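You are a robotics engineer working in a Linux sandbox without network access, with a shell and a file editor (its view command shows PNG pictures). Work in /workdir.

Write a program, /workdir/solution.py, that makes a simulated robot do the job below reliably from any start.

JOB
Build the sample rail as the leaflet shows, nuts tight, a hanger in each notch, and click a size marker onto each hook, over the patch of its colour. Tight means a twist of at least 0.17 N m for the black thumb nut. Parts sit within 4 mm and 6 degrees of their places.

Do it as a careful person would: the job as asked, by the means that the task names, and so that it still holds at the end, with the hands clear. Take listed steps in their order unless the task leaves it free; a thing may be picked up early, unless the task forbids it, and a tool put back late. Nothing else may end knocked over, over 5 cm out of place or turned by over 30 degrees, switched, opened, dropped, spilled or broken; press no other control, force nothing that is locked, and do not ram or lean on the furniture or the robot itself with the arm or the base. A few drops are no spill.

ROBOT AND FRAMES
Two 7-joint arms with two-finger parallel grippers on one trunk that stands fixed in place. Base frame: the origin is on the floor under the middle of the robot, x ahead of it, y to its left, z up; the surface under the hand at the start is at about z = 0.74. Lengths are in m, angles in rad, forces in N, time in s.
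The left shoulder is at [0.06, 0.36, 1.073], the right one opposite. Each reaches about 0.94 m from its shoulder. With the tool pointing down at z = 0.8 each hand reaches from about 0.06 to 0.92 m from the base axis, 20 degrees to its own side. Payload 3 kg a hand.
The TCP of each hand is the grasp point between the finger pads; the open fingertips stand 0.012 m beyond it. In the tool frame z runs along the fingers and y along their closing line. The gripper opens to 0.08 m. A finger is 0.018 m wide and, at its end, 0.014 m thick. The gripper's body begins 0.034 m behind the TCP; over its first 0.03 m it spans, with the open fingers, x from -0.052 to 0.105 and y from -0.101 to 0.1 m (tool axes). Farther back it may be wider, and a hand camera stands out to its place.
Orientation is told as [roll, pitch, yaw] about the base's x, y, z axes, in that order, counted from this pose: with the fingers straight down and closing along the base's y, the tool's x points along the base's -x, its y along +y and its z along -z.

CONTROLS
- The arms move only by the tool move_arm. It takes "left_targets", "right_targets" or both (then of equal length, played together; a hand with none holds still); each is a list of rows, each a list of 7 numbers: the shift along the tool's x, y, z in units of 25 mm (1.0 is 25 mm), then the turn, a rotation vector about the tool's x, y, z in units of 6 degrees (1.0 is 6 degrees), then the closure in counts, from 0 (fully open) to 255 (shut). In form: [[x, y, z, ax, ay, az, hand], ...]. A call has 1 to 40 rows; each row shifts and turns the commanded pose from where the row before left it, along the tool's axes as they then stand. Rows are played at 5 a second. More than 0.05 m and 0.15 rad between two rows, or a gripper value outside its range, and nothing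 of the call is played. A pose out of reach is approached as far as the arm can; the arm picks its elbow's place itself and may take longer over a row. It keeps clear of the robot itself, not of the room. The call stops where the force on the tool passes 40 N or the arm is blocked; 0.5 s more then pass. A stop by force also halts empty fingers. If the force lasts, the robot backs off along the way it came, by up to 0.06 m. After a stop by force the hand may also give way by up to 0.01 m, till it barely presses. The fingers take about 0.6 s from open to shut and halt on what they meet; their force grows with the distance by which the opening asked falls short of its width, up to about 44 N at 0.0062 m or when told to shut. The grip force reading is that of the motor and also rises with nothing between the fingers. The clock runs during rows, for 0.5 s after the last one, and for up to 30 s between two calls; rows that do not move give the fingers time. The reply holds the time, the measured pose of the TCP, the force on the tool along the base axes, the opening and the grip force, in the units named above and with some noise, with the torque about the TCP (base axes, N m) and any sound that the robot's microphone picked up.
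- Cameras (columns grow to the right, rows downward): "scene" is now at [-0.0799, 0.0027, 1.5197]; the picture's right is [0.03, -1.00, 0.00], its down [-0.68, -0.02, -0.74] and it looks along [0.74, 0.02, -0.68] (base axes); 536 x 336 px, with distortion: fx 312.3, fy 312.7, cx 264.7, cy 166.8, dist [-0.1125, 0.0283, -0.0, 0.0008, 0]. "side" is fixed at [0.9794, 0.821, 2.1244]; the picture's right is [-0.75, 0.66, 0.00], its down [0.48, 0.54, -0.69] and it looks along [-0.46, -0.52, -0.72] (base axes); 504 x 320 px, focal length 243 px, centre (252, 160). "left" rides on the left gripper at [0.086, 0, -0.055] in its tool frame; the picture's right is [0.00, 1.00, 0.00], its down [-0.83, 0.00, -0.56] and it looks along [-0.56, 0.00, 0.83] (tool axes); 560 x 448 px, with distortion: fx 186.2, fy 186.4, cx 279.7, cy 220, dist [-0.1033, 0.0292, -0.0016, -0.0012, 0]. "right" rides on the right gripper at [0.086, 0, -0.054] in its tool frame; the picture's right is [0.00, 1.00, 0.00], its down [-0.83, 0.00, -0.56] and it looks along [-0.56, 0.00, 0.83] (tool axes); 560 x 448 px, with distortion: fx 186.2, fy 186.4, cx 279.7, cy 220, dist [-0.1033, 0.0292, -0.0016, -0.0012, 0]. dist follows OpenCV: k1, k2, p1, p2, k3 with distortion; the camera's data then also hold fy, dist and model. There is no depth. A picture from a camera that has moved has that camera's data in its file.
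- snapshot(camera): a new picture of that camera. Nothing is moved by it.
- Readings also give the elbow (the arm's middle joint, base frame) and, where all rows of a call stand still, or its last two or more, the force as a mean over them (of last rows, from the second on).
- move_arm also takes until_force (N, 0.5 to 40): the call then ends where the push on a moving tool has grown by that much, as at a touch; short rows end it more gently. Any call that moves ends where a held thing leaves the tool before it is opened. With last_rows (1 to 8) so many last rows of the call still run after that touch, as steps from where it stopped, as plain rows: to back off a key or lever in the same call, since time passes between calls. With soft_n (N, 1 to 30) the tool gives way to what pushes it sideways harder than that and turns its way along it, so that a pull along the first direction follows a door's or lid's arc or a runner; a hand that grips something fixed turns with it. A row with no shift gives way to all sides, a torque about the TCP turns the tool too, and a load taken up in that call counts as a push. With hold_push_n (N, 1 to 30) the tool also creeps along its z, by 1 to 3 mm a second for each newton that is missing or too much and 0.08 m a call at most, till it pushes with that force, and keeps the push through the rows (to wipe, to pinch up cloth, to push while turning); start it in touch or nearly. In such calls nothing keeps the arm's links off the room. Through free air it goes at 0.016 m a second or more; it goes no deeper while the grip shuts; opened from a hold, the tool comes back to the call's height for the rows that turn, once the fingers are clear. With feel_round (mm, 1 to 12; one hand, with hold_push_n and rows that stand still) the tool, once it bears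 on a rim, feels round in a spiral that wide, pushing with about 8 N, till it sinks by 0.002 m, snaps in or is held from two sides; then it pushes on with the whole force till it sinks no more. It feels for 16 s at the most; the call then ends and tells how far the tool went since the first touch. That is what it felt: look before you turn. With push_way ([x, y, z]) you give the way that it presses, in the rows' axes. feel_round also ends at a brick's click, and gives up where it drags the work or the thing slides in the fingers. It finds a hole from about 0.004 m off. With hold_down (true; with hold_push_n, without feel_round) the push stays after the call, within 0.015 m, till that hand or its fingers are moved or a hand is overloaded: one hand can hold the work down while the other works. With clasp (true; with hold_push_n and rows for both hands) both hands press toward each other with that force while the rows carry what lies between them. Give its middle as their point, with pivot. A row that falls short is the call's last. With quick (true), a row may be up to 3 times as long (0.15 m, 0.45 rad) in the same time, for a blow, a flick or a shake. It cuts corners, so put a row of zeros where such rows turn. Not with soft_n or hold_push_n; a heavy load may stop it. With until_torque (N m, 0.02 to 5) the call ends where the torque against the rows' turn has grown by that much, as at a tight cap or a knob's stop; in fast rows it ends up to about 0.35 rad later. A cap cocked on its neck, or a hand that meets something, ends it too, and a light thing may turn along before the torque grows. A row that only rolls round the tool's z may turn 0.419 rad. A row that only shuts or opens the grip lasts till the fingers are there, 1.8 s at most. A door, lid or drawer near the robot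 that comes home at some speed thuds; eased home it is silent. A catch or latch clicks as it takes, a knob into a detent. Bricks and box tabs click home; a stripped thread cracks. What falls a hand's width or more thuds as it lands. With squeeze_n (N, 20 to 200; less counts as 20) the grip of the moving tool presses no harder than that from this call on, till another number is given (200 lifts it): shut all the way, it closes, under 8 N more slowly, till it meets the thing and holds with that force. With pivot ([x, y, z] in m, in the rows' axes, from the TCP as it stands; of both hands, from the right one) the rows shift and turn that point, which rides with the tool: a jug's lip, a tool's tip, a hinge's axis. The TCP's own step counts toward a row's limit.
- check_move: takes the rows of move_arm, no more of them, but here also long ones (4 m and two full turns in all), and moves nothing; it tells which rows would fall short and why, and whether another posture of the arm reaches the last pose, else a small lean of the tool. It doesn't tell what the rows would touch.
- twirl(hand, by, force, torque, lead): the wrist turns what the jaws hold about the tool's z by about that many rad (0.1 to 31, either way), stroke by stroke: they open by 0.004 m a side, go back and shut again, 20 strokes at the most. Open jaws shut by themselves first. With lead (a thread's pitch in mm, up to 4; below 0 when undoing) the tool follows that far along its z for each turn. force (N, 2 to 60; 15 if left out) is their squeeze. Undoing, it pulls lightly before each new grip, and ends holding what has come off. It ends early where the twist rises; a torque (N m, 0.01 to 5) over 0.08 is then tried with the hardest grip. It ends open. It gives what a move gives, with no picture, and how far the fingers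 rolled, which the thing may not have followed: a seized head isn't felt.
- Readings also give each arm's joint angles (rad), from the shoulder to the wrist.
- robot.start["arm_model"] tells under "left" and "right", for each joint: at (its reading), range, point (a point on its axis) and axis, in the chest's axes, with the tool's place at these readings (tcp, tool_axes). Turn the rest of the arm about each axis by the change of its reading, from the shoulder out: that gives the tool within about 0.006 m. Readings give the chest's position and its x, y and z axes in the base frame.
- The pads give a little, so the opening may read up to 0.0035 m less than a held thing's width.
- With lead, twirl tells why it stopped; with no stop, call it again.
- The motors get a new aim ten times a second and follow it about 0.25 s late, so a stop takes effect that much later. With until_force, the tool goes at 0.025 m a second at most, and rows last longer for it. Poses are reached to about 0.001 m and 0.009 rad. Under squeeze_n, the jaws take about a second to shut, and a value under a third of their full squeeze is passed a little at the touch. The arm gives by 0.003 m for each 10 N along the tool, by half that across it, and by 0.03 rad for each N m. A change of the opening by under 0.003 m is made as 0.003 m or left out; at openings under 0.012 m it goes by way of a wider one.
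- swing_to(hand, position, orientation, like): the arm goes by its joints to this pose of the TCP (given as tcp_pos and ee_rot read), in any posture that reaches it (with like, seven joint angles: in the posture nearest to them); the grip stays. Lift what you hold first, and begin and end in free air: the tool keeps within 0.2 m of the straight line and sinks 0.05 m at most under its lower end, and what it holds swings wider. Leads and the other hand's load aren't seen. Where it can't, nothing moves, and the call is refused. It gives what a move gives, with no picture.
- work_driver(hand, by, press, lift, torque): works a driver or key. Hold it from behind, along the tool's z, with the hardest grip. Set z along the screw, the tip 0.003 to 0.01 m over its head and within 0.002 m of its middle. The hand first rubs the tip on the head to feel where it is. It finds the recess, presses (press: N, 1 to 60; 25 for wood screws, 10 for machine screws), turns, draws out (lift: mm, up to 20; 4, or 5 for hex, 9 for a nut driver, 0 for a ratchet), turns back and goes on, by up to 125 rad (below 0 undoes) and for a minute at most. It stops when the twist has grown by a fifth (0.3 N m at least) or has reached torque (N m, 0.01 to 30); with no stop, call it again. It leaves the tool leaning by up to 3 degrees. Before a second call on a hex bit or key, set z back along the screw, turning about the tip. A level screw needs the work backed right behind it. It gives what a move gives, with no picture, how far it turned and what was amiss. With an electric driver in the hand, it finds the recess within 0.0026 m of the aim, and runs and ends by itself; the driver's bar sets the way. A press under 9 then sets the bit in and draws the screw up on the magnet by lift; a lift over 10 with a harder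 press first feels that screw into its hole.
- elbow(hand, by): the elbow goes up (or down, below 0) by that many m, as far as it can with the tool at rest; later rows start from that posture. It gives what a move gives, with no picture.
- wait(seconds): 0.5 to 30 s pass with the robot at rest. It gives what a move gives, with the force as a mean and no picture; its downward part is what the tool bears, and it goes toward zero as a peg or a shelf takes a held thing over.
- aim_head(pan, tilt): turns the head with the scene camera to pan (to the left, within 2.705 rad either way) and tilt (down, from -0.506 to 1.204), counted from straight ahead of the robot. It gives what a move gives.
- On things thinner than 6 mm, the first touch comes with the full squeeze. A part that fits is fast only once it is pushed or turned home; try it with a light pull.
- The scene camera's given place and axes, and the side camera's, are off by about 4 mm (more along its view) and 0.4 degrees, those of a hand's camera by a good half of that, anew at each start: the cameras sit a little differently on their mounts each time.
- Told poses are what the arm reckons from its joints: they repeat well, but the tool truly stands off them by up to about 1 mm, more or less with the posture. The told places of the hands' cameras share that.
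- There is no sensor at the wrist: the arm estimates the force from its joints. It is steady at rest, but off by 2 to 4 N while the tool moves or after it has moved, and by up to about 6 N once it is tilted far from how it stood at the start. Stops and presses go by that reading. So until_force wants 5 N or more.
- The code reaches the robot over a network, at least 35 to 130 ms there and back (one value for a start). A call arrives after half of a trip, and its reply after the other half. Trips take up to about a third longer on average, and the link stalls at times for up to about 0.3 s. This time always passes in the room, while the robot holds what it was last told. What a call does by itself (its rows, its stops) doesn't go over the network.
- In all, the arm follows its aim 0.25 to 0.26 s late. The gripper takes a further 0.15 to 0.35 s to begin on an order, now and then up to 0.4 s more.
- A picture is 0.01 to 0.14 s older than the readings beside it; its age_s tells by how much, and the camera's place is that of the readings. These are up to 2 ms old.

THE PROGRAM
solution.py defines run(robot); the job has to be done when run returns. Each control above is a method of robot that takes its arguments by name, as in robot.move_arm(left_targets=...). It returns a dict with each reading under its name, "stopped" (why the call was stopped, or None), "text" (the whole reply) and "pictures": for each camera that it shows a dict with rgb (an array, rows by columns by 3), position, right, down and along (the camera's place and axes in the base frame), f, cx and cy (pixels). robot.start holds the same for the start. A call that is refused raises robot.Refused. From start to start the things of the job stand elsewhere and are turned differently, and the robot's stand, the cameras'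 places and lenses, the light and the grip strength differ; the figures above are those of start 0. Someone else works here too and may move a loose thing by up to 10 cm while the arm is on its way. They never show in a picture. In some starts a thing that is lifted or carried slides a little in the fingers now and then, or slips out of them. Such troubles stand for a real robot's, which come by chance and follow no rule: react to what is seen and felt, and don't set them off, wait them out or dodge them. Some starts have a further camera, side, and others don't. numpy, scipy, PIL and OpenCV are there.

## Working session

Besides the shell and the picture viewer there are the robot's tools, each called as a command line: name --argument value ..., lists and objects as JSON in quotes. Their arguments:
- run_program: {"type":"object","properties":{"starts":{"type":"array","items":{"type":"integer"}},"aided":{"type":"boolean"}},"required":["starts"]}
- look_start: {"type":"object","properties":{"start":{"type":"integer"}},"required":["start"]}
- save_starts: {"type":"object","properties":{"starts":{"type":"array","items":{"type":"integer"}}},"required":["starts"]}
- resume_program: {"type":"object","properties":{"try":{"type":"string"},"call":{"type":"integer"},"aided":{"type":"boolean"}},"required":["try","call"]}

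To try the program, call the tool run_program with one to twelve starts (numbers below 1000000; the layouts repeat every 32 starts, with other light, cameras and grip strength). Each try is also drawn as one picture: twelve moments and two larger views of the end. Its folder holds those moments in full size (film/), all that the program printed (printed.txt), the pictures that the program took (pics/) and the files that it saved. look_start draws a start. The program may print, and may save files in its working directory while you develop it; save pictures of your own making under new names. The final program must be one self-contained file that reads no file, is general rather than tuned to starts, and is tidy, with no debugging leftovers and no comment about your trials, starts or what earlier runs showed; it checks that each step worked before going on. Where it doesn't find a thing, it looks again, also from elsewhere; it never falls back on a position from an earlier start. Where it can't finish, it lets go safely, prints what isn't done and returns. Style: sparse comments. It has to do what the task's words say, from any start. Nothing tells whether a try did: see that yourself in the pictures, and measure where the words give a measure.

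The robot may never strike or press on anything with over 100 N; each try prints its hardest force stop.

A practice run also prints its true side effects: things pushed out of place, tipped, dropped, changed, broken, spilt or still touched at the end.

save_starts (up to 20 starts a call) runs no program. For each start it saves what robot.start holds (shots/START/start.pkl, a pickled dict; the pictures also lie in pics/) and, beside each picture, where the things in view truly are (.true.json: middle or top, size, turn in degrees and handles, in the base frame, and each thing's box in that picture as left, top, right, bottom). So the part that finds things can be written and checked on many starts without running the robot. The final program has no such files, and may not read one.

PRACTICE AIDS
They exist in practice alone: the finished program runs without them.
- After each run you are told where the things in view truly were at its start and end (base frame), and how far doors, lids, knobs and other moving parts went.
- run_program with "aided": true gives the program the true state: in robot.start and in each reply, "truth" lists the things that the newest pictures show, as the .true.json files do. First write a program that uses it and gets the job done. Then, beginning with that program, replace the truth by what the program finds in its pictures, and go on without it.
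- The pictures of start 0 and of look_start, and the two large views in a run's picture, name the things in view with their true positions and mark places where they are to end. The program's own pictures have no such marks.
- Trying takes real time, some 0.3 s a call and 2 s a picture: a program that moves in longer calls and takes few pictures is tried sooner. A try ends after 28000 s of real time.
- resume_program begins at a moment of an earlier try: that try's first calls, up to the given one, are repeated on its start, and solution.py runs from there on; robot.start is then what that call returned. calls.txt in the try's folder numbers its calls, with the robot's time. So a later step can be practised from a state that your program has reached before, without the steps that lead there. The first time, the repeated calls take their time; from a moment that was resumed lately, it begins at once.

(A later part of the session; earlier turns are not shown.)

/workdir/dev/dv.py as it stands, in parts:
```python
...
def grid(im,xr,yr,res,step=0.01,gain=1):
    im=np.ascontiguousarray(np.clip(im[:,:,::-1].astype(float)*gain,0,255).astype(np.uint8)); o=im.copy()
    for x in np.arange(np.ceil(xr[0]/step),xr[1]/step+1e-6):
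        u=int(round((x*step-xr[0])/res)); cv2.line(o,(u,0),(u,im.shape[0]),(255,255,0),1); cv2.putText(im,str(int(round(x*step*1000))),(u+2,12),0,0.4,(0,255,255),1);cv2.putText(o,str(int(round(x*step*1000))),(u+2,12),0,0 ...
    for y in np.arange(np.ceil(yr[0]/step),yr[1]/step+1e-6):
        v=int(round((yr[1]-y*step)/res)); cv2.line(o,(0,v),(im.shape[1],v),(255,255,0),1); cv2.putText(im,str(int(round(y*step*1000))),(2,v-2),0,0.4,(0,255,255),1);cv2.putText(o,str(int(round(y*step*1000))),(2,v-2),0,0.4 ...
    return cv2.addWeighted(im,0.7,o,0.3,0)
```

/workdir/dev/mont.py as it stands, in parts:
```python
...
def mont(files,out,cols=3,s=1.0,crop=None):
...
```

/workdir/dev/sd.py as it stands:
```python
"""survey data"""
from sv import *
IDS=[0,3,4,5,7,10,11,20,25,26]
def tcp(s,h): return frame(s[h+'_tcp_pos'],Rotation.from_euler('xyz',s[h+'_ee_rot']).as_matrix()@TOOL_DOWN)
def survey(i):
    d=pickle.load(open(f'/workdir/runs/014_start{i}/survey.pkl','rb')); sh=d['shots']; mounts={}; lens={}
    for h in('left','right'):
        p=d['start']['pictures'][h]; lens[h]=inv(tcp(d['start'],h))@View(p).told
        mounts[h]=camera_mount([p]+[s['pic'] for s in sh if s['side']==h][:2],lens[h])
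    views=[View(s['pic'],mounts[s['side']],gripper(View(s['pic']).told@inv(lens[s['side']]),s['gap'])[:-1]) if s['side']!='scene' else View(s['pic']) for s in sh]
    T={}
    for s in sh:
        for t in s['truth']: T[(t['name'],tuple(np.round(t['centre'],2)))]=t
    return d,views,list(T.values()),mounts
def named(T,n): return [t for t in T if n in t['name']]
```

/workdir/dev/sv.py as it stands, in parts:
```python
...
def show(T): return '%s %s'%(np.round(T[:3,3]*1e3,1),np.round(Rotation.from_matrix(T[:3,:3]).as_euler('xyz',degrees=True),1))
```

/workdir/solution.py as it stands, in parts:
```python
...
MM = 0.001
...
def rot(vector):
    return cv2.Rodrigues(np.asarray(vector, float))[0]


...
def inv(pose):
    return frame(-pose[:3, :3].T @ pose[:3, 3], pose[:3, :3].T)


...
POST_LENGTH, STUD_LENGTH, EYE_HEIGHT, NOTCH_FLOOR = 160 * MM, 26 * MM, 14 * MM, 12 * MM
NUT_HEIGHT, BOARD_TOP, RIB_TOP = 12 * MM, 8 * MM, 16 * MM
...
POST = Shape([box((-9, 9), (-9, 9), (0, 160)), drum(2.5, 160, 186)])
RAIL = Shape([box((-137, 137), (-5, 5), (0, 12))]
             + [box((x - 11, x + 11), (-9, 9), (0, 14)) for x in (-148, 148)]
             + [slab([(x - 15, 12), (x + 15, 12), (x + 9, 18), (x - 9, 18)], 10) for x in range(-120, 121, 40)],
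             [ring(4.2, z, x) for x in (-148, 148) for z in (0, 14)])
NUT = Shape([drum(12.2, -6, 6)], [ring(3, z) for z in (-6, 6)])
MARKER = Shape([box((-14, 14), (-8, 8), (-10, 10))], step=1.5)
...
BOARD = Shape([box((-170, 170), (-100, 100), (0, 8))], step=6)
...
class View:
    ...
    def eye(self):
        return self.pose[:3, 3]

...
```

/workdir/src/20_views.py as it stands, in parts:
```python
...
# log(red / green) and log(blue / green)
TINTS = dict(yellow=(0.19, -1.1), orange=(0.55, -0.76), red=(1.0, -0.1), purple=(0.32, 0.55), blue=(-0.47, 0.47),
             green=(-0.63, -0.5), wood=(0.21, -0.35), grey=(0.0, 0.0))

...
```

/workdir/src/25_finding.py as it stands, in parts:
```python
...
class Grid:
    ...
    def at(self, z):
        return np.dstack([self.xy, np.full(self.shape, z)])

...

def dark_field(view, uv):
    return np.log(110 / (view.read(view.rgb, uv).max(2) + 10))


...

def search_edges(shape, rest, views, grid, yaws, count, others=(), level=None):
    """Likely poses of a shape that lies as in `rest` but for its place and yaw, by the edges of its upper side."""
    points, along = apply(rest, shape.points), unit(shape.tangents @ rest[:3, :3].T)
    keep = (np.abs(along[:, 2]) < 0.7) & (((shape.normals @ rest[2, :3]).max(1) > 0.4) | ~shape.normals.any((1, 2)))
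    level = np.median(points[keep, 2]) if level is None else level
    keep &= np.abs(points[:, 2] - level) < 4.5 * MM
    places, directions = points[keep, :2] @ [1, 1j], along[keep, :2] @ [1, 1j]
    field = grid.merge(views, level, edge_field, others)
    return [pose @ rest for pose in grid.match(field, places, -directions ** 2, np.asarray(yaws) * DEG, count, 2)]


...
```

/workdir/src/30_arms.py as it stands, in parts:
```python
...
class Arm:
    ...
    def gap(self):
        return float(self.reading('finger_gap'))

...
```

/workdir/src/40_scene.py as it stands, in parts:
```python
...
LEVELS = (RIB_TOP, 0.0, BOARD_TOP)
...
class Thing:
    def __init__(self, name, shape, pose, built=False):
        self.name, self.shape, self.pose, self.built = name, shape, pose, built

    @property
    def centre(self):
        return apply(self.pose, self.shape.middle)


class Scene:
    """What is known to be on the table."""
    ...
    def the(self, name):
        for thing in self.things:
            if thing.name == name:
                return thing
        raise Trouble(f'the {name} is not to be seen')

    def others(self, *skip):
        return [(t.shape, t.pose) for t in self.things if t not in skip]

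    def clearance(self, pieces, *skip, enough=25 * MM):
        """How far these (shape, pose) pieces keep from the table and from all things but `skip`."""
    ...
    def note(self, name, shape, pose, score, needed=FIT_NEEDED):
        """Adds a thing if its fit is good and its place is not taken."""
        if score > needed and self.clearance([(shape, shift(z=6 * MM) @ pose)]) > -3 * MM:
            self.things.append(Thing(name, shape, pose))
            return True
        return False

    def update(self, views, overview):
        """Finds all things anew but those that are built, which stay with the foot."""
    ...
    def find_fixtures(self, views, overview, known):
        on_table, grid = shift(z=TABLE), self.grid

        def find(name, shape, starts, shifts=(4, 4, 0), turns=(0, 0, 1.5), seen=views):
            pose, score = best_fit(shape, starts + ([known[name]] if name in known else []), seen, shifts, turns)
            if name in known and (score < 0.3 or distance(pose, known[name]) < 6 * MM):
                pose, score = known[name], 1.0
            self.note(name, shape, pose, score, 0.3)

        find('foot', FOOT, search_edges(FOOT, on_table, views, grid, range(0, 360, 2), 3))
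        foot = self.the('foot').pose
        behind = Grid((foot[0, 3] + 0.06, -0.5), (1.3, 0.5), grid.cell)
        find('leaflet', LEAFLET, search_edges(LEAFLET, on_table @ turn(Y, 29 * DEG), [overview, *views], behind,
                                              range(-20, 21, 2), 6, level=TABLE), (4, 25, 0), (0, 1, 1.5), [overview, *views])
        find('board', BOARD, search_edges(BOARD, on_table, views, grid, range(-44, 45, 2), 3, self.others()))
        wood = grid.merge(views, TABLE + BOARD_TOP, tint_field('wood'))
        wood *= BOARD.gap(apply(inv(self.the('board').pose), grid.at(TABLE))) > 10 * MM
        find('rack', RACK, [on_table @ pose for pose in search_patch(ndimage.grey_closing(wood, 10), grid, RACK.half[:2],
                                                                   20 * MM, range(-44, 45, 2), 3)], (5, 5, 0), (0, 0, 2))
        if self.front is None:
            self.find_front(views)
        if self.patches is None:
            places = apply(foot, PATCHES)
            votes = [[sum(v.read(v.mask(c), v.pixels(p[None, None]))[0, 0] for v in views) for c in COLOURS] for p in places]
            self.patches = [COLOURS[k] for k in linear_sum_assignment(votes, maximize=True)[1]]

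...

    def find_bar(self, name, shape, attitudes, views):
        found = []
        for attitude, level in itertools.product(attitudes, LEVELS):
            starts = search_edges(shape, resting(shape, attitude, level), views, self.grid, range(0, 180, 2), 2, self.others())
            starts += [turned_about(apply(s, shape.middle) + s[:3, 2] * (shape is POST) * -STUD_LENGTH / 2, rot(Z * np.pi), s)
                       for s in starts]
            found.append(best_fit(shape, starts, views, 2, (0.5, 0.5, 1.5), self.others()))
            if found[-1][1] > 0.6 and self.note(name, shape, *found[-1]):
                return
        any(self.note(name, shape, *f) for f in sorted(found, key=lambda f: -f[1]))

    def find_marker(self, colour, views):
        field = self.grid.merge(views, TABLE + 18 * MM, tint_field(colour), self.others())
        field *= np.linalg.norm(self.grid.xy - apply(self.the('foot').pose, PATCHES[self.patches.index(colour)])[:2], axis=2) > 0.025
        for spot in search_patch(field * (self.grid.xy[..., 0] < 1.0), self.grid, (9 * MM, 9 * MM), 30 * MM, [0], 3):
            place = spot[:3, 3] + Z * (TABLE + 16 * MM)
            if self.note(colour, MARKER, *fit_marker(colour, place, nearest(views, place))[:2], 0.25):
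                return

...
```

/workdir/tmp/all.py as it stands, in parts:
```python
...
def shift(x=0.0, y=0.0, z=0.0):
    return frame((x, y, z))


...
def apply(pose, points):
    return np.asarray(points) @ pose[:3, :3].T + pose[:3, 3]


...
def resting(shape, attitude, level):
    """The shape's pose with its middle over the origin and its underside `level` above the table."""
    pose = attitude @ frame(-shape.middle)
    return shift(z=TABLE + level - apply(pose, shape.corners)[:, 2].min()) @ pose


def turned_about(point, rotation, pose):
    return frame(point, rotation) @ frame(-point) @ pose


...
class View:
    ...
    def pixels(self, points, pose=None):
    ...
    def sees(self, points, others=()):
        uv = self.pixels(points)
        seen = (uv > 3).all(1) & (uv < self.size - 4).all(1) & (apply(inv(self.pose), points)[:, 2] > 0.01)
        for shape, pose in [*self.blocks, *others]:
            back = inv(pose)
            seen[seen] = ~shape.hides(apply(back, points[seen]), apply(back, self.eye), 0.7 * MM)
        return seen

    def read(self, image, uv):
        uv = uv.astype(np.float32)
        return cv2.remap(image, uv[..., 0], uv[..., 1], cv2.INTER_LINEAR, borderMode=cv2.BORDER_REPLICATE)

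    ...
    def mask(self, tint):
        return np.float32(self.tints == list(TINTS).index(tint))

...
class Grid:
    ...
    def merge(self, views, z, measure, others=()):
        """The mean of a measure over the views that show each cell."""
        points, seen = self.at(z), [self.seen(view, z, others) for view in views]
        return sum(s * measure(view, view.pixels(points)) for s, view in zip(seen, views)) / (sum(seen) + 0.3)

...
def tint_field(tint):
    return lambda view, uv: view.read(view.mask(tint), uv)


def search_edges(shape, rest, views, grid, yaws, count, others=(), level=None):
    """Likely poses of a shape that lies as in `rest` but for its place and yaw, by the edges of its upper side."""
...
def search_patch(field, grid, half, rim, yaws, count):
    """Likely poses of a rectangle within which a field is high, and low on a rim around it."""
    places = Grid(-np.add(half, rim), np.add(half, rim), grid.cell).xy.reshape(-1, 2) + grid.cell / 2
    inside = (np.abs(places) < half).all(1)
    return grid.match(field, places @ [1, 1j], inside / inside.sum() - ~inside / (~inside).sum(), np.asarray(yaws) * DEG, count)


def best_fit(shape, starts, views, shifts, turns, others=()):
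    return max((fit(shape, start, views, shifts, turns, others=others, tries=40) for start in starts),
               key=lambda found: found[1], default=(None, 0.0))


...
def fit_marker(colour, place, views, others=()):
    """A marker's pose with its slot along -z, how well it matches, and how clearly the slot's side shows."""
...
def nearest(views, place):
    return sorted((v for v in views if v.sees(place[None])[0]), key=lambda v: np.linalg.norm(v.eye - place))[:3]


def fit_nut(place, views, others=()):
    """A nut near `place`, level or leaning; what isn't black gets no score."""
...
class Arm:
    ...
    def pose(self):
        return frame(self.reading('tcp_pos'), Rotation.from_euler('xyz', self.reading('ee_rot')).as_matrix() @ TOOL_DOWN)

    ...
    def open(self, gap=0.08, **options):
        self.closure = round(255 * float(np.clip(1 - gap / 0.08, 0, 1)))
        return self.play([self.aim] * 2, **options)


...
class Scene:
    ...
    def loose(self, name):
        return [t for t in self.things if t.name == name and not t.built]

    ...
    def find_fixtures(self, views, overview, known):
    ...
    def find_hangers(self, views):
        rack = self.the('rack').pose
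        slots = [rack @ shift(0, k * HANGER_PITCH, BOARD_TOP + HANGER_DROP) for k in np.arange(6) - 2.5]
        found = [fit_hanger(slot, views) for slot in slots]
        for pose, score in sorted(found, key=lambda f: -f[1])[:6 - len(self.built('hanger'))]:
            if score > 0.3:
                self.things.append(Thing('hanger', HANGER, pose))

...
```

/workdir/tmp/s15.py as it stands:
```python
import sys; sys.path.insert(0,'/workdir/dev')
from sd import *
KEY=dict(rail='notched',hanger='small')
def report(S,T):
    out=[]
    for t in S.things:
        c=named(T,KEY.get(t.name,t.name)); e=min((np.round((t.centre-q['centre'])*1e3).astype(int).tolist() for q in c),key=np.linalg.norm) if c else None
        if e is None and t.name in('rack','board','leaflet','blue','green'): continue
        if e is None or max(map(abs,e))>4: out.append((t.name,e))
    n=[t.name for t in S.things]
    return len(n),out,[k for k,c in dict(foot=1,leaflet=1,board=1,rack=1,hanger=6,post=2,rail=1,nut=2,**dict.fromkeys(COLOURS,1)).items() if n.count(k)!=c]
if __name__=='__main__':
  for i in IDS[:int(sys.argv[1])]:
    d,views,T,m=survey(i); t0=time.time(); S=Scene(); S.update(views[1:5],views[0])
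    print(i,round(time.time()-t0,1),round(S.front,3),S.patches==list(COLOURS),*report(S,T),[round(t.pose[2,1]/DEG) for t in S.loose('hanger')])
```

View /workdir/tmp/a.png

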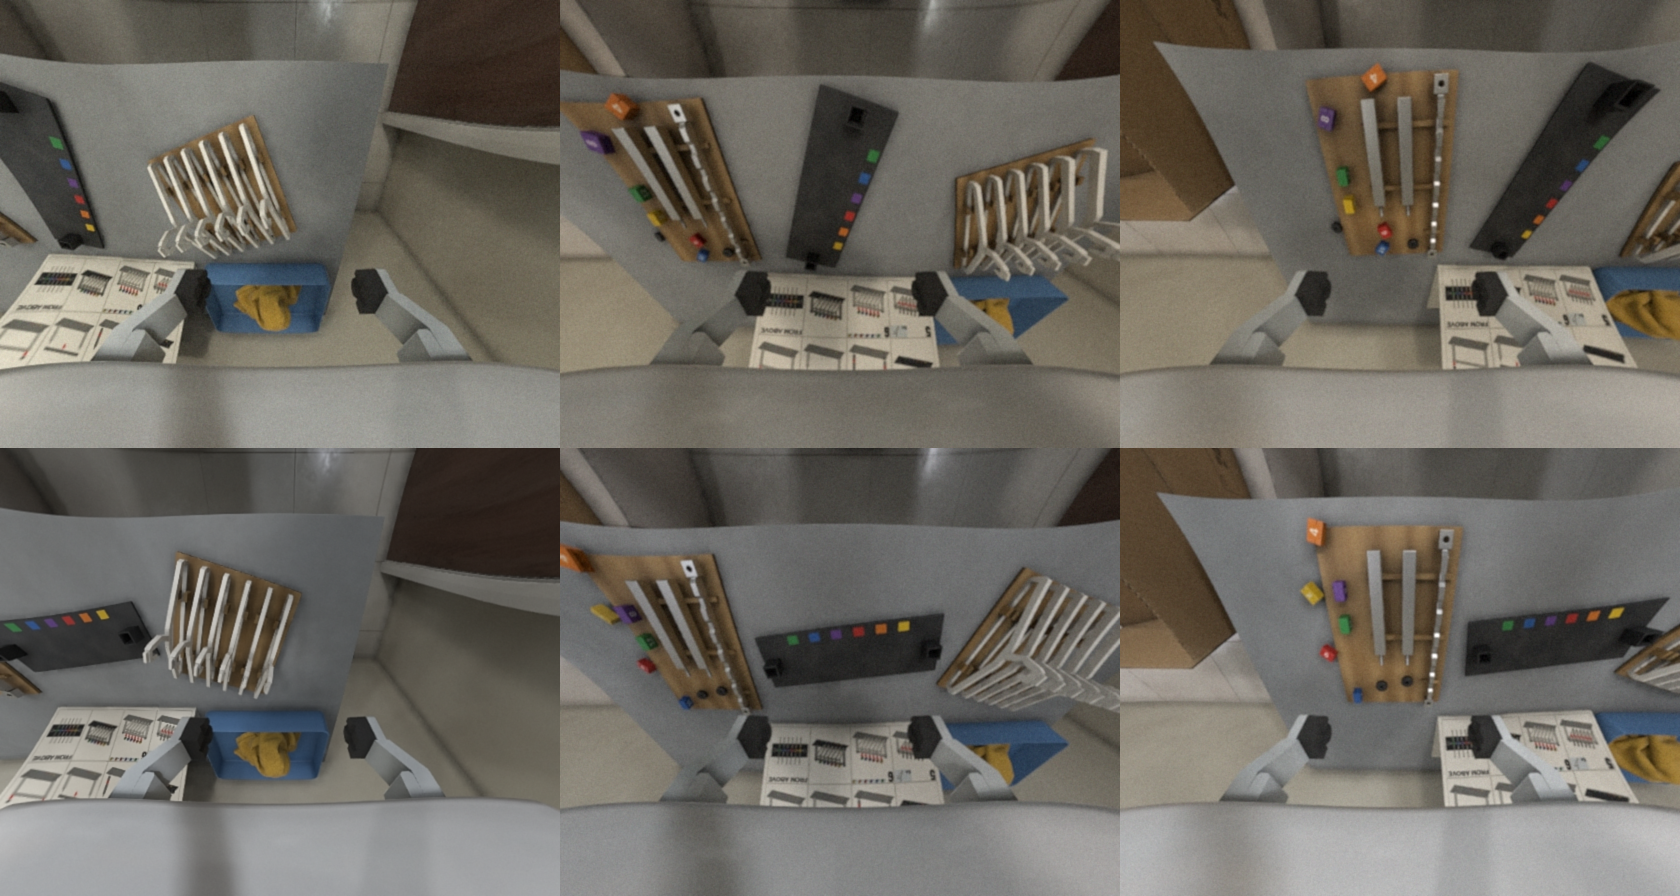

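```bash
cd /workdir && python - <<'E'
import re
s=open('src/40_scene.py').read()
old=s[s.index("    def find_bar("):s.index("    def find_marker(")]
new='''    def find_bar(self, name, shape, attitudes, views):
        found = []
        for attitude, level in itertools.product(attitudes, LEVELS):
            starts = search_edges(shape, resting(shape, attitude, level), views, self.grid, range(0, 180, 2), 10, self.others())
            starts = [s for s in starts if self.clearance([(shape, shift(z=6 * MM) @ s)]) > 4 * MM][:2]
            if shape is POST:
                starts += [turned_about(apply(s, Z * POST_LENGTH / 2), rot(Z * np.pi), s) for s in starts]
            found.append(best_fit(shape, starts, views, 2, (0.5, 0.5, 1.5), self.others()))
            if found[-1][1] > 0.6 and self.note(name, shape, *found[-1]):
                return
        any(self.note(name, shape, *f) for f in sorted(found, key=lambda f: -f[1]))

'''
s=s.replace(old,new)
open('src/40_scene.py','w').write(s)
E
python tmp/s15.py 10
cat > tmp/s17.py <<'E'
import sys; sys.path.insert(0,'/workdir/dev')
from sd import *
ims=[]
for i,c in ((11,'orange'),(10,'orange')):
    d,views,T,m=survey(i); S=Scene(); S.update(views[1:5],views[0]); t=named(T,c)[0]; print(t['centre'],t['yaw'],t['tilt'])
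    S.things=[x for x in S.things if x.name!=c]; V=views[1:5]
    field = S.grid.merge(V, TABLE + 18 * MM, tint_field(c), S.others())
    for spot in search_patch(field * (S.grid.xy[..., 0] < 1.0), S.grid, (9 * MM, 9 * MM), 30 * MM, [0], 3):
        place = spot[:3, 3] + Z * (TABLE + 16 * MM); p,s,sl=fit_marker(c, place, nearest(V, place)); print(place,s,sl,p is not None and (show(p),S.clearance([(MARKER,shift(z=.006)@p)])))
    for v in V[2:]:
        uv=v.pixels(np.array(t['centre'])).astype(int); im=np.pad(np.dstack([v.rgb[:,:,::-1]]),((40,40),(40,40),(0,0))); mk=np.pad(v.mask(c),40)
        if 0<uv[0]<560: ims+=[cv2.resize(x[uv[1]:uv[1]+80,uv[0]:uv[0]+80].astype(np.uint8),None,fx=3,fy=3) for x in (im,np.dstack([mk*255]*3))]
mont(ims,'/workdir/tmp/a.png',4)
E
python tmp/s17.py
```

```text
0 17.1 0.546 True 21 [('rail', [-189, 127, -4])] [] [0, 0, 0, 0, 0, 0]
3 10.6 0.598 True 21 [] [] [0, 0, 0, 0, 0, 0]
4 10.6 0.547 True 20 [] ['nut'] [0, 1, 1, 1, 0, 0]
5 10.7 0.596 True 21 [] [] [1, 1, 1, 1, 1, 1]
7 17.1 0.549 True 20 [('hanger', [-2, -5, 0])] ['rail'] [0, 0, 0, 0, 5, 0]
10 17.5 0.546 True 21 [('rail', [-4, 28, -9]), ('orange', [0, 4, 6])] [] [0, 0, 0, 0, 0, -1]
11 18.3 0.546 True 20 [('rail', [206, 299, -14])] ['orange'] [0, 0, 0, 0, 0, 0]
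20 16.8 0.547 True 21 [('rail', [-150, 300, -15])] [] [1, 0, 0, 0, 1, 1]
25 17.7 0.547 True 21 [('rail', [-212, 369, -16])] [] [1, 0, 0, 4, 1, 1]
26 18.5 0.547 True 21 [('rail', [172, 286, -15])] [] [0, 0, 0, 0, 0, 0]
[0.586, -0.473, 0.756] -17.0 90
[ 0.585 -0.468  0.756] 0.43864685042992146 0.037193311112208104 ('[ 584.7 -476.6  741.9] [ 91.2   4.  -15.2]', np.float64(-0.007521771325931003))
[ 0.696 -0.009  0.756] 0.47105837160465447 0.003716639429903506 ('[703.1  -4.4 740.5] [-59.1  68.8  33.2]', np.float64(-0.01086919612036552))
[ 0.582 -0.561  0.756] 0.0 0.0 False
[0.578, -0.382, 0.753] 135.0 78
[ 0.576 -0.375  0.756] 0.34775412848785 0.013258422088995869 ('[ 577.7 -377.8  759. ] [ 80.7  -4.  134.7]', np.float64(0.006888631436996752))
[0.654 0.003 0.756] 0.41019560469517213 0.03997872033413665 ('[656.8   9.4 749. ] [88.4 83.8 -8.8]', np.float64(-0.004952771500224459))
[ 0.633 -0.477  0.756] 0.0 0.0 False
```

View /workdir/tmp/a.png

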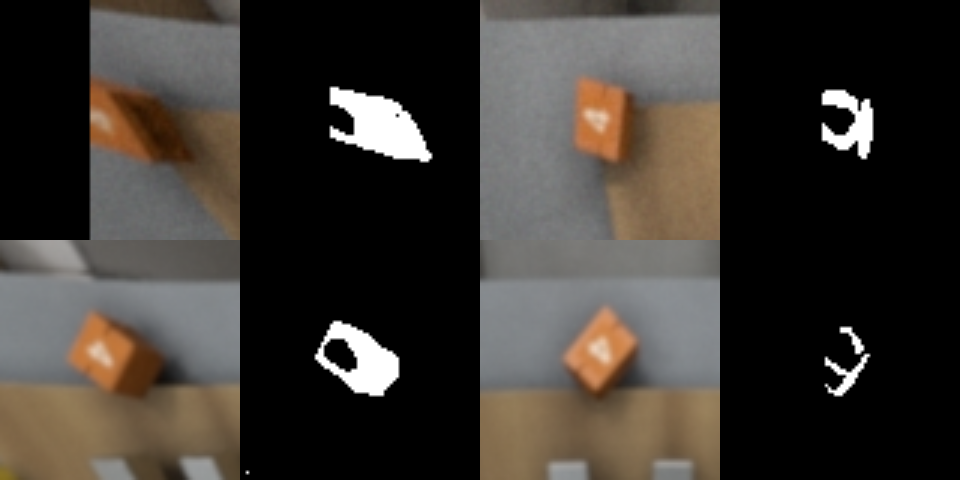

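```bash
cd /workdir && cat > tmp/s17.py <<'E'
import sys; sys.path.insert(0,'/workdir/dev')
from sd import *
for i in (10,11,7):
    d,views,T,m=survey(i); V=views[1:5]; S=Scene(); S.find_fixtures(V,views[0],{}); S.find_hangers(V)
    for _ in 1,2: S.find_bar('post',POST,[LYING],V)
    print(named(T,'notched')[0]['centre'],[show(t.pose) for t in S.loose('board')+S.loose('post')])
    for s in search_edges(RAIL, resting(RAIL, np.eye(4), RIB_TOP), V, S.grid, range(0, 180, 2), 10, S.others()):
        print('  ',show(s),round(S.clearance([(RAIL, shift(z=6 * MM) @ s)])*1e3,1))
for i in IDS:
    d,views,T,m=survey(i); out=[]
    for name,dz in (('orange',0.006),('yellow',0.006),('post',None)):
      t=named(T,name)[0]; p=np.array(t['centre'])+(Z*dz if dz else (0,-0.022,-0.017))
      for v in views[3:6]:
        if not v.sees(p[None])[0]: continue
        sm=cv2.GaussianBlur(v.rgb,(0,0),.6); tint=np.log((sm[...,::2]+8)/(sm[...,1:2]+8)); tint-=np.median(tint[np.linalg.norm(tint,axis=2)<.2],axis=0)
        P=p+np.array([[(a*7*MM,b*7*MM,0) for a,b in((1,0),(-1,0),(0,1),(0,-1),(.7,.7),(-.7,.7),(.7,-.7),(-.7,-.7))]])
        out.append(name[0]+str(np.median(v.read(tint,v.pixels(P))[0],0).round(2)))
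    print(i,*out)
E
python tmp/s17.py
```

```text
[0.755, -0.302, 0.765] ['[ 753.6 -380.2  740. ] [0.  0.  0.3]', '[ 617.8 -350.2  767.8] [ 8.8 89.7  8.9]', '[ 618.6 -398.6  765.3] [-34.2  89.2 -34. ]']
   [627. -33. 756.] [ 0.  0. 76.] 12.0
   [735. -78. 756.] [ 0.  0. 76.] 12.0
   [ 549. -216.  756.] [ 0.  0. 90.] 22.0
   [ 549. -201.  756.] [ 0.  0. 90.] 22.0
   [ 747. -249.  756.] [0. 0. 0.] 12.0
   [549. 327. 756.] [ 0.  0. 90.] 22.0
   [ 759. -312.  756.] [0. 0. 0.] 6.0
   [ 750. -291.  756.] [0. 0. 0.] 6.0
   [ 729. -291.  756.] [0. 0. 0.] 6.0
   [ 549. -351.  756.] [ 0.  0. 90.] 22.0
[0.745, -0.299, 0.765] ['[ 743.8 -375.8  740. ] [ 0.   0.  -0.1]', '[ 609.1 -394.1  764.1] [-21.8  89.  -21.4]', '[ 608.6 -345.7  766.6] [10.9 89.8 11.1]']
   [684. -72. 756.] [ 0.  0. 98.] 12.0
   [681. -51. 756.] [ 0.  0. 98.] 12.0
   [798. -51. 756.] [ 0.  0. 98.] 12.0
   [930.  15. 756.] [ 0.  0. 90.] 22.0
   [ 549. -195.  756.] [ 0.  0. 90.] 20.8
   [ 549. -213.  756.] [ 0.  0. 90.] 20.7
   [ 549. -348.  756.] [ 0.  0. 90.] 20.5
   [ 549. -330.  756.] [ 0.  0. 90.] 20.5
   [549. 147. 756.] [ 0.  0. 90.] 22.0
   [ 732. -246.  756.] [0. 0. 0.] 12.0
[0.755, -0.202, 0.765] ['[ 755.6 -282.8  740. ] [0. 0. 0.]', '[ 620.2 -252.9  765.5] [-38.2  89.7 -38.2]', '[ 620.3 -300.9  765.8] [-27.1  89.5 -27. ]']
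   [684.   6. 756.] [  0.   0. 102.] 12.0
   [678.  27. 756.] [  0.   0. 102.] 12.0
   [549. 150. 756.] [ 0.  0. 90.] 22.0
   [ 552. -324.  756.] [ 0.  0. 90.] 22.0
   [ 756. -207.  756.] [0. 0. 0.] 6.0
   [ 552. -414.  756.] [ 0.  0. 90.] 22.0
   [939.  21. 756.] [ 0.  0. 86.] 22.0
   [549.  12. 756.] [ 0.  0. 90.] 22.0
   [936.  42. 756.] [ 0.  0. 86.] 22.0
   [936.   0. 756.] [ 0.  0. 88.] 18.6
0 o[ 0.54 -0.76] o[ 0.53 -0.72] o[ 0.55 -0.78] y[ 0.17 -0.86] y[ 0.17 -0.93] y[ 0.18 -0.87] p[ 0.02 -0.06] p[ 0.2  -0.31] p[ 0.2  -0.33]
3 o[ 0.48 -0.51] o[ 0.5  -0.63] o[ 0.59 -0.61] y[ 0.13 -0.83] y[ 0.16 -1.02] p[ 0.01 -0.02] p[ 0.2  -0.33] p[ 0.2  -0.31]
4 o[ 0.46 -0.54] o[ 0.45 -0.56] o[ 0.5  -0.62] y[ 0.17 -0.92] y[ 0.17 -1.13] y[ 0.19 -1.04] p[-0.01  0.  ] p[ 0.18 -0.29] p[ 0.17 -0.31]
5 o[ 0.45 -0.61] o[ 0.5  -0.68] o[ 0.51 -0.75] y[ 0.16 -0.8 ] y[ 0.15 -0.85] y[ 0.17 -0.82] p[ 0.19 -0.29] p[ 0.11 -0.18] p[ 0.19 -0.3 ]
7 o[ 0.47 -0.55] o[ 0.43 -0.45] o[ 0.49 -0.64] y[ 0.2  -1.04] y[ 0.18 -1.11] y[ 0.18 -1.07] p[0.01 0.  ] p[ 0.19 -0.32] p[ 0.19 -0.3 ]
10 o[ 0.47 -0.61] o[ 0.42 -0.47] o[ 0.46 -0.57] y[ 0.19 -0.82] y[ 0.17 -0.88] y[ 0.18 -0.76] p[ 0.01 -0.04] p[ 0.19 -0.3 ] p[ 0.19 -0.32]
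11 o[ 0.47 -0.58] o[ 0.46 -0.53] o[ 0.5  -0.64] y[ 0.14 -0.57] y[ 0.17 -0.99] y[ 0.17 -0.77] p[ 0. -0.] p[ 0.18 -0.31] p[ 0.2  -0.31]
20 o[ 0.49 -0.65] o[ 0.51 -0.71] o[ 0.52 -0.75] y[ 0.18 -1.04] y[ 0.18 -1.13] y[ 0.18 -1.03] p[ 0.08 -0.11] p[ 0.19 -0.29] p[ 0.18 -0.3 ]
25 o[ 0.5 -0.6] o[ 0.48 -0.54] o[ 0.51 -0.62] y[ 0.2  -1.02] y[ 0.18 -1.03] p[0.01 0.  ] p[ 0.19 -0.32] p[ 0.18 -0.32]
26 o[ 0.5  -0.61] o[ 0.48 -0.61] o[ 0.51 -0.64] y[ 0.15 -0.74] y[ 0.15 -0.71] p[ 0.02 -0.04] p[ 0.19 -0.31] p[ 0.19 -0.31]
```

```bash
cd /workdir && python - <<'E'
s=open('src/20_views.py').read()
s=s.replace("yellow=(0.19, -1.1), orange=(0.55, -0.76)","yellow=(0.18, -0.95), orange=(0.5, -0.62)").replace("wood=(0.21, -0.35)","wood=(0.19, -0.32)")
open('src/20_views.py','w').write(s)
s=open('src/25_finding.py').read()
s=s.replace('''def dark_field(''','''def thin_field(view, uv):
    """How much each cell's colour differs from that of its surroundings."""
    image = view.read(view.rgb, uv).astype(np.uint8)
    return np.minimum(4 * np.abs(np.log((image + 20.0) / (cv2.medianBlur(image, 21) + 20.0))).max(2), 1)


def dark_field(''')
open('src/25_finding.py','w').write(s)
E
cat > tmp/s17.py <<'E'
import sys; sys.path.insert(0,'/workdir/dev')
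from sd import *
ims=[]
for i in IDS:
    d,views,T,m=survey(i); V=views[1:5]; S=Scene(); S.find_fixtures(V,views[0],{}); S.find_hangers(V)
    f=S.grid.merge(V,TABLE+18*MM,thin_field,S.others()); ims.append(np.dstack([f*255]*3).astype(np.uint8))
    print(i,named(T,'notched')[0]['centre'],[show(s)[:12] for s in search_patch(f,S.grid,(0.159,0.007),15*MM,range(0,180,2),4)])
mont(ims,'/workdir/tmp/a.png',3)
E
python tmp/s17.py
```

```text
0 [0.731, -0.137, 0.749] ['[750. 405.  ', '[792. 405.  ', '[711. 360.  ', '[756. 363.  ']
3 [0.836, -0.199, 0.765] ['[735. 384.  ', '[768. 384.  ', '[726. 345.  ', '[732. 429.  ']
4 [0.736, -0.301, 0.765] ['[735. 375.  ', '[660. 222.  ', '[645. 267.  ', '[669. 195.  ']
5 [0.816, -0.138, 0.765] ['[747. 111.  ', '[804. 123.  ', '[828. 129.  ', '[675. 450.  ']
7 [0.755, -0.202, 0.765] ['[789.  63.  ', '[801.   9.  ', '[762. 408.  ', '[804. 399.  ']
10 [0.755, -0.302, 0.765] ['[642. -21.  ', '[630. -72.  ', '[687. 387.  ', '[738. 390.  ']
11 [0.745, -0.299, 0.765] ['[693. -36.  ', '[774. 351.  ', '[762. 312.  ', '[720. 369.  ']
20 [0.693, -0.148, 0.765] ['[735. 150.  ', '[795. 147.  ', '[ 681. -621.', '[ 642. -162.']
25 [0.755, -0.202, 0.765] ['[702.  60.  ', '[699.  12.  ', '[732. 393.  ', '[768. 381.  ']
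26 [0.778, -0.249, 0.765] ['[747. 390.  ', '[726. 393.  ', '[747. 348.  ', '[705. 351.  ']
```

View /workdir/tmp/a.png

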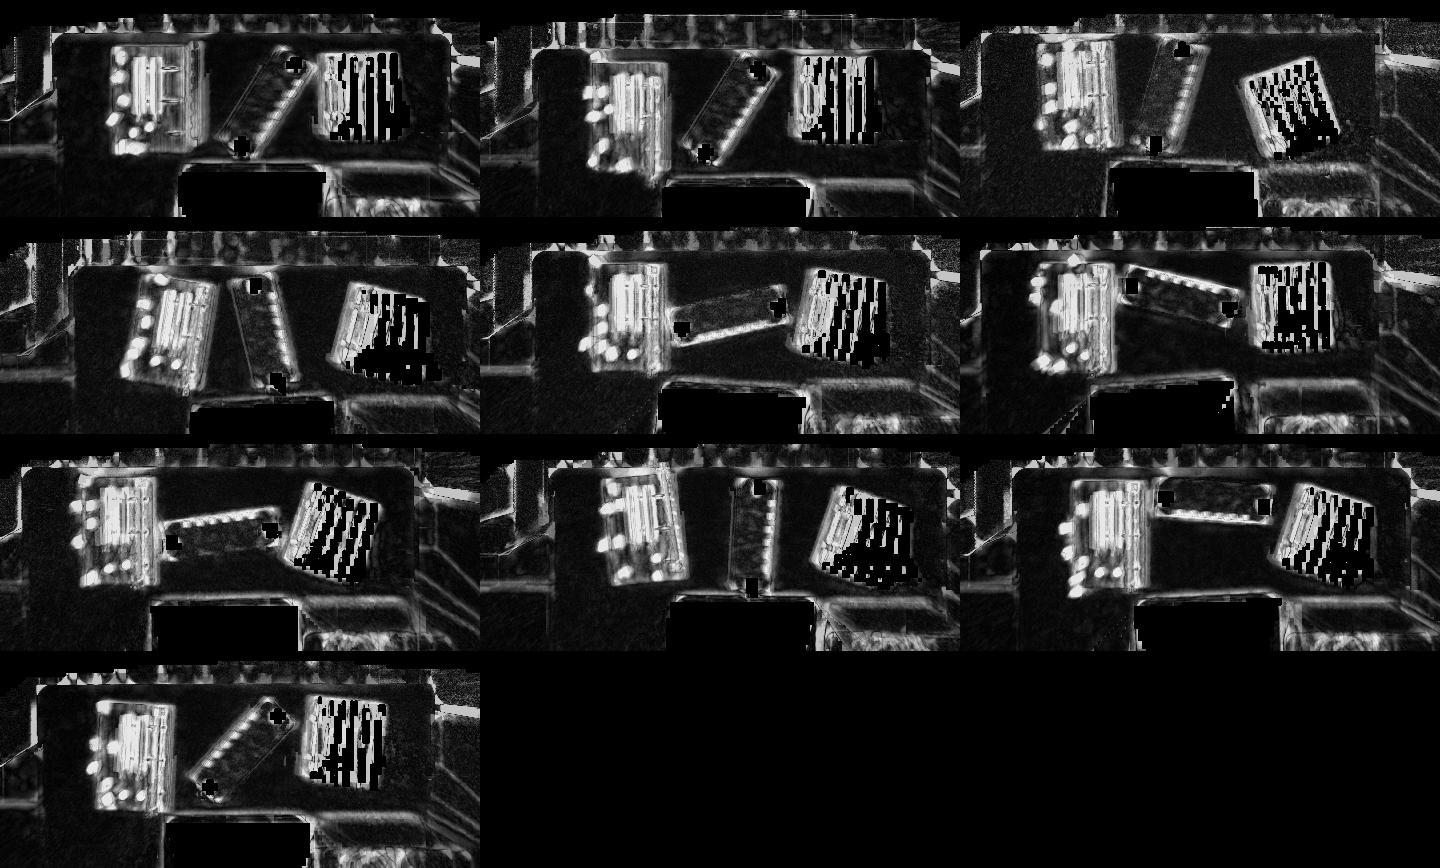

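```bash
cd /workdir && python - <<'E'
s=open('src/25_finding.py').read()
a=s.index("def thin_field"); b=s.index("def dark_field")
s=s[:a]+s[b:]
s=s.replace("def search_edges(shape, rest, views, grid, yaws, count, others=(), level=None):","def search_edges(shape, rest, views, grid, yaws, count, others=(), level=None, within=1):")
s=s.replace("    field = grid.merge(views, level, edge_field, others)\n","    field = grid.merge(views, level, edge_field, others) * within\n")
open('src/25_finding.py','w').write(s)
s=open('src/40_scene.py').read()
old=s[s.index("    def find_bar("):s.index("    def find_marker(")]
new='''    def around(self, thing):
        """Each cell's distance from the rectangle that a thing covers."""
        local = apply(inv(thing.pose), self.grid.at(thing.pose[2, 3]))
        return (np.abs(local - thing.shape.middle) - thing.shape.half)[..., :2].max(2)

    def find_bar(self, name, shape, attitudes, views):
        on_board = self.around(self.the('board')) < 5 * MM
        on_table = np.min([self.around(self.the(n)) for n in ('board', 'rack', 'foot')], axis=0) > 10 * MM
        on_table &= (self.grid.xy[..., 0] > self.front + 15 * MM) & (self.grid.xy[..., 0] < self.back - 20 * MM)
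        found = []
        for level, attitude in itertools.product(LEVELS, attitudes):
            starts = search_edges(shape, resting(shape, attitude, level), views, self.grid, range(0, 180, 2), 4,
                                  self.others(), within=on_board if level else on_table)
            starts = [s for s in starts if self.clearance([(shape, shift(z=6 * MM) @ s)]) > 0][:3]
            if shape is POST:
                starts += [turned_about(apply(s, Z * POST_LENGTH / 2), rot(Z * np.pi), s) for s in starts]
            found.append(best_fit(shape, starts, views, (4, 4, 1), (0.5, 0.5, 1.5), self.others()))
            if found[-1][1] > 0.55 and self.note(name, shape, *found[-1]):
                return
        any(self.note(name, shape, *f) for f in sorted(found, key=lambda f: -f[1]))

'''
s=s.replace(old,new)
s=s.replace('''    def others(self, *skip):''','''    @property
    def back(self):
        leaflet = self.the('leaflet')
        return apply(leaflet.pose, leaflet.shape.corners)[:, 0].min()

    def others(self, *skip):''')
s=s.replace("        wood *= BOARD.gap(apply(inv(self.the('board').pose), grid.at(TABLE))) > 10 * MM\n","        wood *= self.around(self.the('board')) > 10 * MM\n")
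open('src/40_scene.py','w').write(s)
E
python tmp/s15.py 10
```

```text
0 17.3 0.546 True 21 [('yellow', [-5, 1, 2])] [] [0, 0, 0, 0, 0, 0]
3 11.3 0.598 True 21 [] [] [0, 0, 0, 0, 0, 0]
4 11.4 0.547 True 20 [] ['nut'] [0, 1, 1, 1, 0, 0]
5 11.6 0.596 True 21 [] [] [1, 1, 1, 1, 1, 1]
7 11.5 0.549 True 21 [('hanger', [-2, -5, 0]), ('red', [-2, -2, 5])] [] [0, 0, 0, 0, 5, 0]
10 11.3 0.546 True 21 [] [] [0, 0, 0, 0, 0, -1]
11 11.7 0.546 True 21 [('yellow', [-2, 5, 3]), ('orange', [0, 3, 5])] [] [0, 0, 0, 0, 0, 0]
20 11.2 0.547 True 21 [] [] [1, 0, 0, 0, 1, 1]
25 11.7 0.547 True 21 [] [] [1, 0, 0, 4, 1, 1]
26 11.9 0.547 True 21 [] [] [0, 0, 0, 0, 0, 0]
```

```bash
cd /workdir && cat > tmp/s17.py <<'E'
import sys; sys.path.insert(0,'/workdir/dev')
from sd import *
for i in (4,7):
    d,views,T,m=survey(i); V=views[1:5]; S=Scene(); S.update(V,views[0]); print([(t['centre'],t['tilt']) for t in named(T,'nut')])
    S.things=[t for t in S.things if t.name!='nut']
    field = S.grid.merge(V, TABLE + 16 * MM, dark_field, S.others())
    for spot in search_patch(field * (S.grid.xy[..., 0] < 1.0), S.grid, (9 * MM, 9 * MM), 12 * MM, [0], 8):
        p,s=fit_nut(spot[:3, 3] + Z * (TABLE + 12 * MM), V, S.others()); print('  ',spot[:2,3],show(p),round(s,2),round(S.clearance([(NUT,shift(z=.006)@p)])*1e3))
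E
python tmp/s17.py
```

```text
[([0.867, -0.333, 0.754], 0), ([0.83, -0.489, 0.748], 21)]
   [ 0.882 -0.159] [ 881.9 -158.9  752. ] [17.8  0.6 -0. ] 0.13 -8
   [ 0.867 -0.33 ] [ 867.2 -333.4  751.3] [ -0.3 -18.5   0.1] 0.51 0
   [ 0.825 -0.477] [ 824.  -480.5  752. ] [24.   0.5  0. ] 0.0 3
   [ 0.54  -0.444] [ 537.2 -441.9  752.1] [15.7  2.7 -0.1] 0.26 9
   [ 0.588 -0.075] [593.8 -68.4 753.7] [-3.3  1.1 -0. ] 0.19 -13
   [0.993 0.171] [994.2 167.6 752.4] [  0.2 -17.8  -0.1] 0.0 5
   [ 0.594 -0.021] [594.3 -19.8 755. ] [-0.1 16.1 -0. ] 0.15 2
   [ 0.894 -0.105] [ 894.7 -101.7  752.2] [-18.2   0.3  -0. ] 0.2 -1
[([0.861, -0.263, 0.754], 0), ([0.668, -0.394, 0.748], 25)]
   [ 0.669 -0.393] [ 668.  -396.   750.5] [21.5 -3.9 -0.1] 0.66 3
   [ 0.861 -0.261] [ 861.4 -265.3  755.1] [16.2  0.1 -0. ] 0.57 4
   [ 0.54  -0.414] [ 536.6 -414.8  748.9] [-16.    3.    0.1] 0.29 6
   [0.762 0.186] [760.4 185.6 750.7] [ 0.1 17.8  0. ] 0.18 -3
   [ 0.543 -0.501] [ 538.4 -498.9  752. ] [14.5  0.7 -0. ] 0.35 9
   [ 0.807 -0.135] [ 806.9 -131.1  753.6] [18.1  0.9  0. ] 0.16 -3
   [0.738 0.153] [738.5 153.8 754.1] [ -0.6 -18.2   0.2] 0.05 -4
   [0.69  0.423] [689.3 421.6 753.2] [-19.7  -0.4   0. ] 0.0 -2
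```

```bash
cd /workdir && grep -h -E "SLID|MOVED|leg|post off" runs/013_*/printed.txt | cut -c1-260; tail -n 12 runs/012_start25/printed.txt | cut -c1-330; head -n 8 runs/012_start25/printed.txt | cut -c1-600; head -n 12 runs/012_start25/calls.txt | cut -c1-200
```

```text
SLID small 0 46.8 [ 0.0012 -0.0025  0.0005] [0.786, 0.33, 1.001] -14.0 0 0.0027 0.0027
SLID small 3 53.1 [ 0.0008 -0.0026  0.0019] [0.786, 0.33, 0.833] -14.0 0 0.0027 0.0027
MOVED {'name': 'small hanger', 'centre': [0.717, 0.262, 0.812], 'size': [0.24, 0.007, 0.129], 'yaw': 3.0, 'tilt': 0, 'foot_top_z': [0.748, 0.877]} {'name': 'small hanger', 'centre': [0.717, 0.272, 0.812], 'size': [0.24, 0.007, 0.129], 'yaw': 3.0, 'tilt': 10, '
SLID small 0 50.6 [ 0.0041 -0.0455 -0.176 ] [0.719, 0.252, 0.823] 3.0 26 0.0 0.0
SLID small 3 54.9 [ 0.0011  0.0003 -0.0175] [0.716, 0.297, 0.812] 3.0 0 0.0 0.0
SLID small 0 45.0 [-0.0006 -0.0037  0.0001] [0.742, 0.26, 1.001] -19.0 0 0.0027 0.0026
SLID small 3 49.2 [-0.0003 -0.0039  0.0013] [0.743, 0.26, 0.831] -19.0 1 0.0027 0.0027
SLID small 0 63.2 [ 0.0035  0.0023 -0.1817] [0.754, 0.294, 0.812] -19.0 0 0.0 0.0
SLID small 3 67.4 [ 0.0021  0.0026 -0.0104] [0.754, 0.294, 0.812] -19.0 0 0.0 0.0
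MOVED {'name': 'small hanger', 'centre': [0.715, 0.371, 0.812], 'size': [0.24, 0.007, 0.129], 'yaw': -12.0, 'tilt': 0, 'foot_top_z': [0.748, 0.877]} {'name': 'small hanger', 'centre': [0.717, 0.38, 0.812], 'size': [0.24, 0.007, 0.129], 'yaw': -12.0, 'tilt': 9,
SLID small 0 30.8 [ 0.0017 -0.0035  0.0001] [0.722, 0.406, 1.0] -12.0 0 0.0027 0.0027
SLID small 3 36.4 [ 0.0023 -0.0032  0.0018] [0.723, 0.406, 0.832] -12.0 0 0.0027 0.0027
MOVED {'name': 'small hanger', 'centre': [0.775, 0.358, 0.812], 'size': [0.24, 0.007, 0.129], 'yaw': 17.0, 'tilt': 0, 'foot_top_z': [0.748, 0.877]} {'name': 'small hanger', 'centre': [0.772, 0.367, 0.812], 'size': [0.24, 0.007, 0.129], 'yaw': 17.0, 'tilt': 9, 
SLID small 0 10.0 [ 0.0004 -0.0006 -0.0049] [0.804, 0.189, 1.007] 19.0 0 0.0061 0.0058
small leg 1 11.8 [0.8032, 0.0637, 1.0938] e [0. 0. 0.] [0 0 0] F [-1.4, 0.2, -1.6] [0.0, -0.06, -0.04] g 0.0058 25.3 ['left hand out of reach, approached as far as the arm can: row 4 (row 4: the arm is stretched; short by 0.024 m and 0.0 rad)']
SLID small 1 13.4 [ 0.0006  0.0001 -0.0058] [0.804, 0.064, 1.023] 19.0 0 0.0061 0.0058
MOVED {'name': 'small hanger', 'centre': [0.769, 0.292, 0.812], 'size': [0.24, 0.007, 0.129], 'yaw': 19.0, 'tilt': 0, 'foot_top_z': [0.748, 0.877]} {'name': 'small hanger', 'centre': [0.765, 0.301, 0.812], 'size': [0.24, 0.007, 0.129], 'yaw': 19.0, 'tilt': 10,
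SLID small 0 64.1 [ 0.0155 -0.0374 -0.1768] [0.773, 0.283, 0.823] 19.0 26 0.0042 0.0
SLID small 3 68.6 [ 0.0004  0.0052 -0.0174] [0.758, 0.326, 0.812] 19.0 0 0.0042 0.0
small leg 0 24.0 [0.7175, 0.326, 1.0228] e [0. 0. 0.] [0 0 0] F [0.1, 0.4, 0.6] [-0.07, 0.06, -0.11] g 0.0 17.5 ['stopped in row 4 (left hand): the held thing left the tool; the commanded pose is now the measured one']
SLID small 0 25.6 [ 0.0004  0.0082 -0.1452] [0.718, 0.334, 0.812] 3.0 9 0.006 0.0
SLID small 0 33.7 [ 0.0019 -0.0034  0.0007] [0.715, 0.361, 1.001] 3.0 0 0.0028 0.0028
SLID small 3 37.8 [ 0.0024 -0.0033  0.0003] [0.716, 0.361, 0.831] 3.0 0 0.0028 0.0028
SLID post 3 140.8 [-0.0009  0.0014 -0.0026] [0.712, -0.249, 0.792] -90.0 87 0.0175 0.0175
SLID small 0 47.5 [ 0.0009 -0.0031 -0.1825] [0.747, 0.354, 0.812] -6.0 0 0.0078 0.0
SLID small 3 53.2 [ 0.001  -0.0027 -0.0119] [0.747, 0.354, 0.812] -6.0 0 0.0078 0.0
SLID small 0 89.2 [ 0.0014 -0.0006 -0.0032] [0.757, 0.425, 1.009] -6.0 0 0.006 0.0057
SLID small 3 93.5 [ 0.0013 -0.0003 -0.0038] [0.756, 0.426, 0.838] -6.0 0 0.006 0.0057
SLID small 3 52.8 [-0.0003  0.     -0.0049] [0.725, 0.363, 0.837] 12.0 0 0.006 0.0056
SLID small 0 87.6 [-0.0002 -0.0003 -0.0026] [0.71, 0.434, 1.01] 12.0 0 0.006 0.006
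SLID small 3 91.8 [ 0.001  -0.0002 -0.0028] [0.711, 0.433, 0.839] 12.0 1 0.006 0.006
   T purple size marker [0.643, -0.061, 0.948] -4.0 0
press 375.4 [0.6434, -0.0611, 0.9498] e [ 0.  -0.1 -0.1] [0 0 0] F [0.3, -2.4, 0.4] [0.14, -0.01, 0.18] g 0.0159 38.0 []
press 376.7 [0.6436, -0.061, 0.9472] e [0.2 0.  0.3] [0 0 0] F [-1.0, -1.7, 0.8] [0.11, -0.11, 0.26] g 0.0159 37.8 []
press 378.1 [0.6439, -0.0607, 0.9457] e [0.5 0.3 1.8] [ 0 -1  0] F [-1.3, -1.7, 4.3] [0.03, -0.18, 0.32] g 0.0159 37.6 []
press 379.5 [0.6441, -0.0603, 0.9456] e [0.7 0.7 4.7] [ 2 -3 -2] F [-1.6, -3.1, 9.6] [0.08, -0.16, 0.3] g 0.0159 38.3 []
press 380.9 [0.6444, -0.0602, 0.9454] e [1.  0.8 7.5] [ 4 -6 -2] F [-2.4, -2.9, 14.0] [0.06, -0.19, 0.31] g 0.0159 37.8 []
press 382.2 [0.6452, -0.0605, 0.9453] e [ 1.8  0.5 10.4] [ 5 -8 -2] F [-2.6, -2.9, 19.2] [0.07, -0.17, 0.27] g 0.0159 38.2 []
press 383.6 [0.6455, -0.0604, 0.9442] e [ 2.1  0.6 12.3] [  6 -10  -2] F [-3.0, -2.6, 21.4] [0.01, -0.12, 0.23] g 0.0159 37.8 ['heard: snap']
   T purple size marker [0.645, -0.06, 0.94] -4.0 0
   T purple size marker [0.644, -0.059, 0.94] -4.0 0
{'name': 'small hanger', 'centre': [0.647, -0.021, 0.872], 'size': [0.24, 0.007, 0.129], 'yaw': -4.0, 'tilt': 0, 'foot_top_z': [0.808, 0.937]}
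{'name': 'small hanger', 'centre': [0.644, -0.059, 0.872], 'size': [0.24, 0.007, 0.129], 'yaw': -4.0, 'tilt': 0, 'foot_top_z': [0.808, 0.937]}
twirl 277.0 [0.6392, -0.1087, 0.9401] e [ 0.7 -0.1 -0.1] [  -10   -15 -1050] F [-0.6, -1.5, -1.3] [0.19, -0.11, 0.1] g 0.0371 0.0 ['fingers rolled: 14.504', 'strokes: 8']
{'stopped': None, 'time': 277.0, 'fingers rolled': 14.504, 'strokes': 8}
   T black thumb nut [0.865, -0.248, 0.754] 180.0 0
   T black thumb nut [0.639, -0.109, 0.93] 34.0 0
   T notched rail [0.651, 0.039, 0.918] 86.0 0
   T rail post [0.661, 0.187, 0.842] -4.0 0
   T rail post [0.639, -0.109, 0.842] -5.0 0
hanger shut 298.7 [0.722, 0.293, 0.8782] e [0. 0. 0.] [0 0 0] F [-1.6, 1.3, -0.2] [-0.11, -0.31, -0.01] g 0.0058 38.1 []
1 2.0 s move_arm
2 3.7 s move_arm
3 5.8 s move_arm
4 6.6 s move_arm
5 8.0 s move_arm
6 8.8 s move_arm
7 9.6 s move_arm
8 10.3 s move_arm
9 11.7 s move_arm
10 13.3 s move_arm
11 18.1 s move_arm
12 18.8 s move_arm
```

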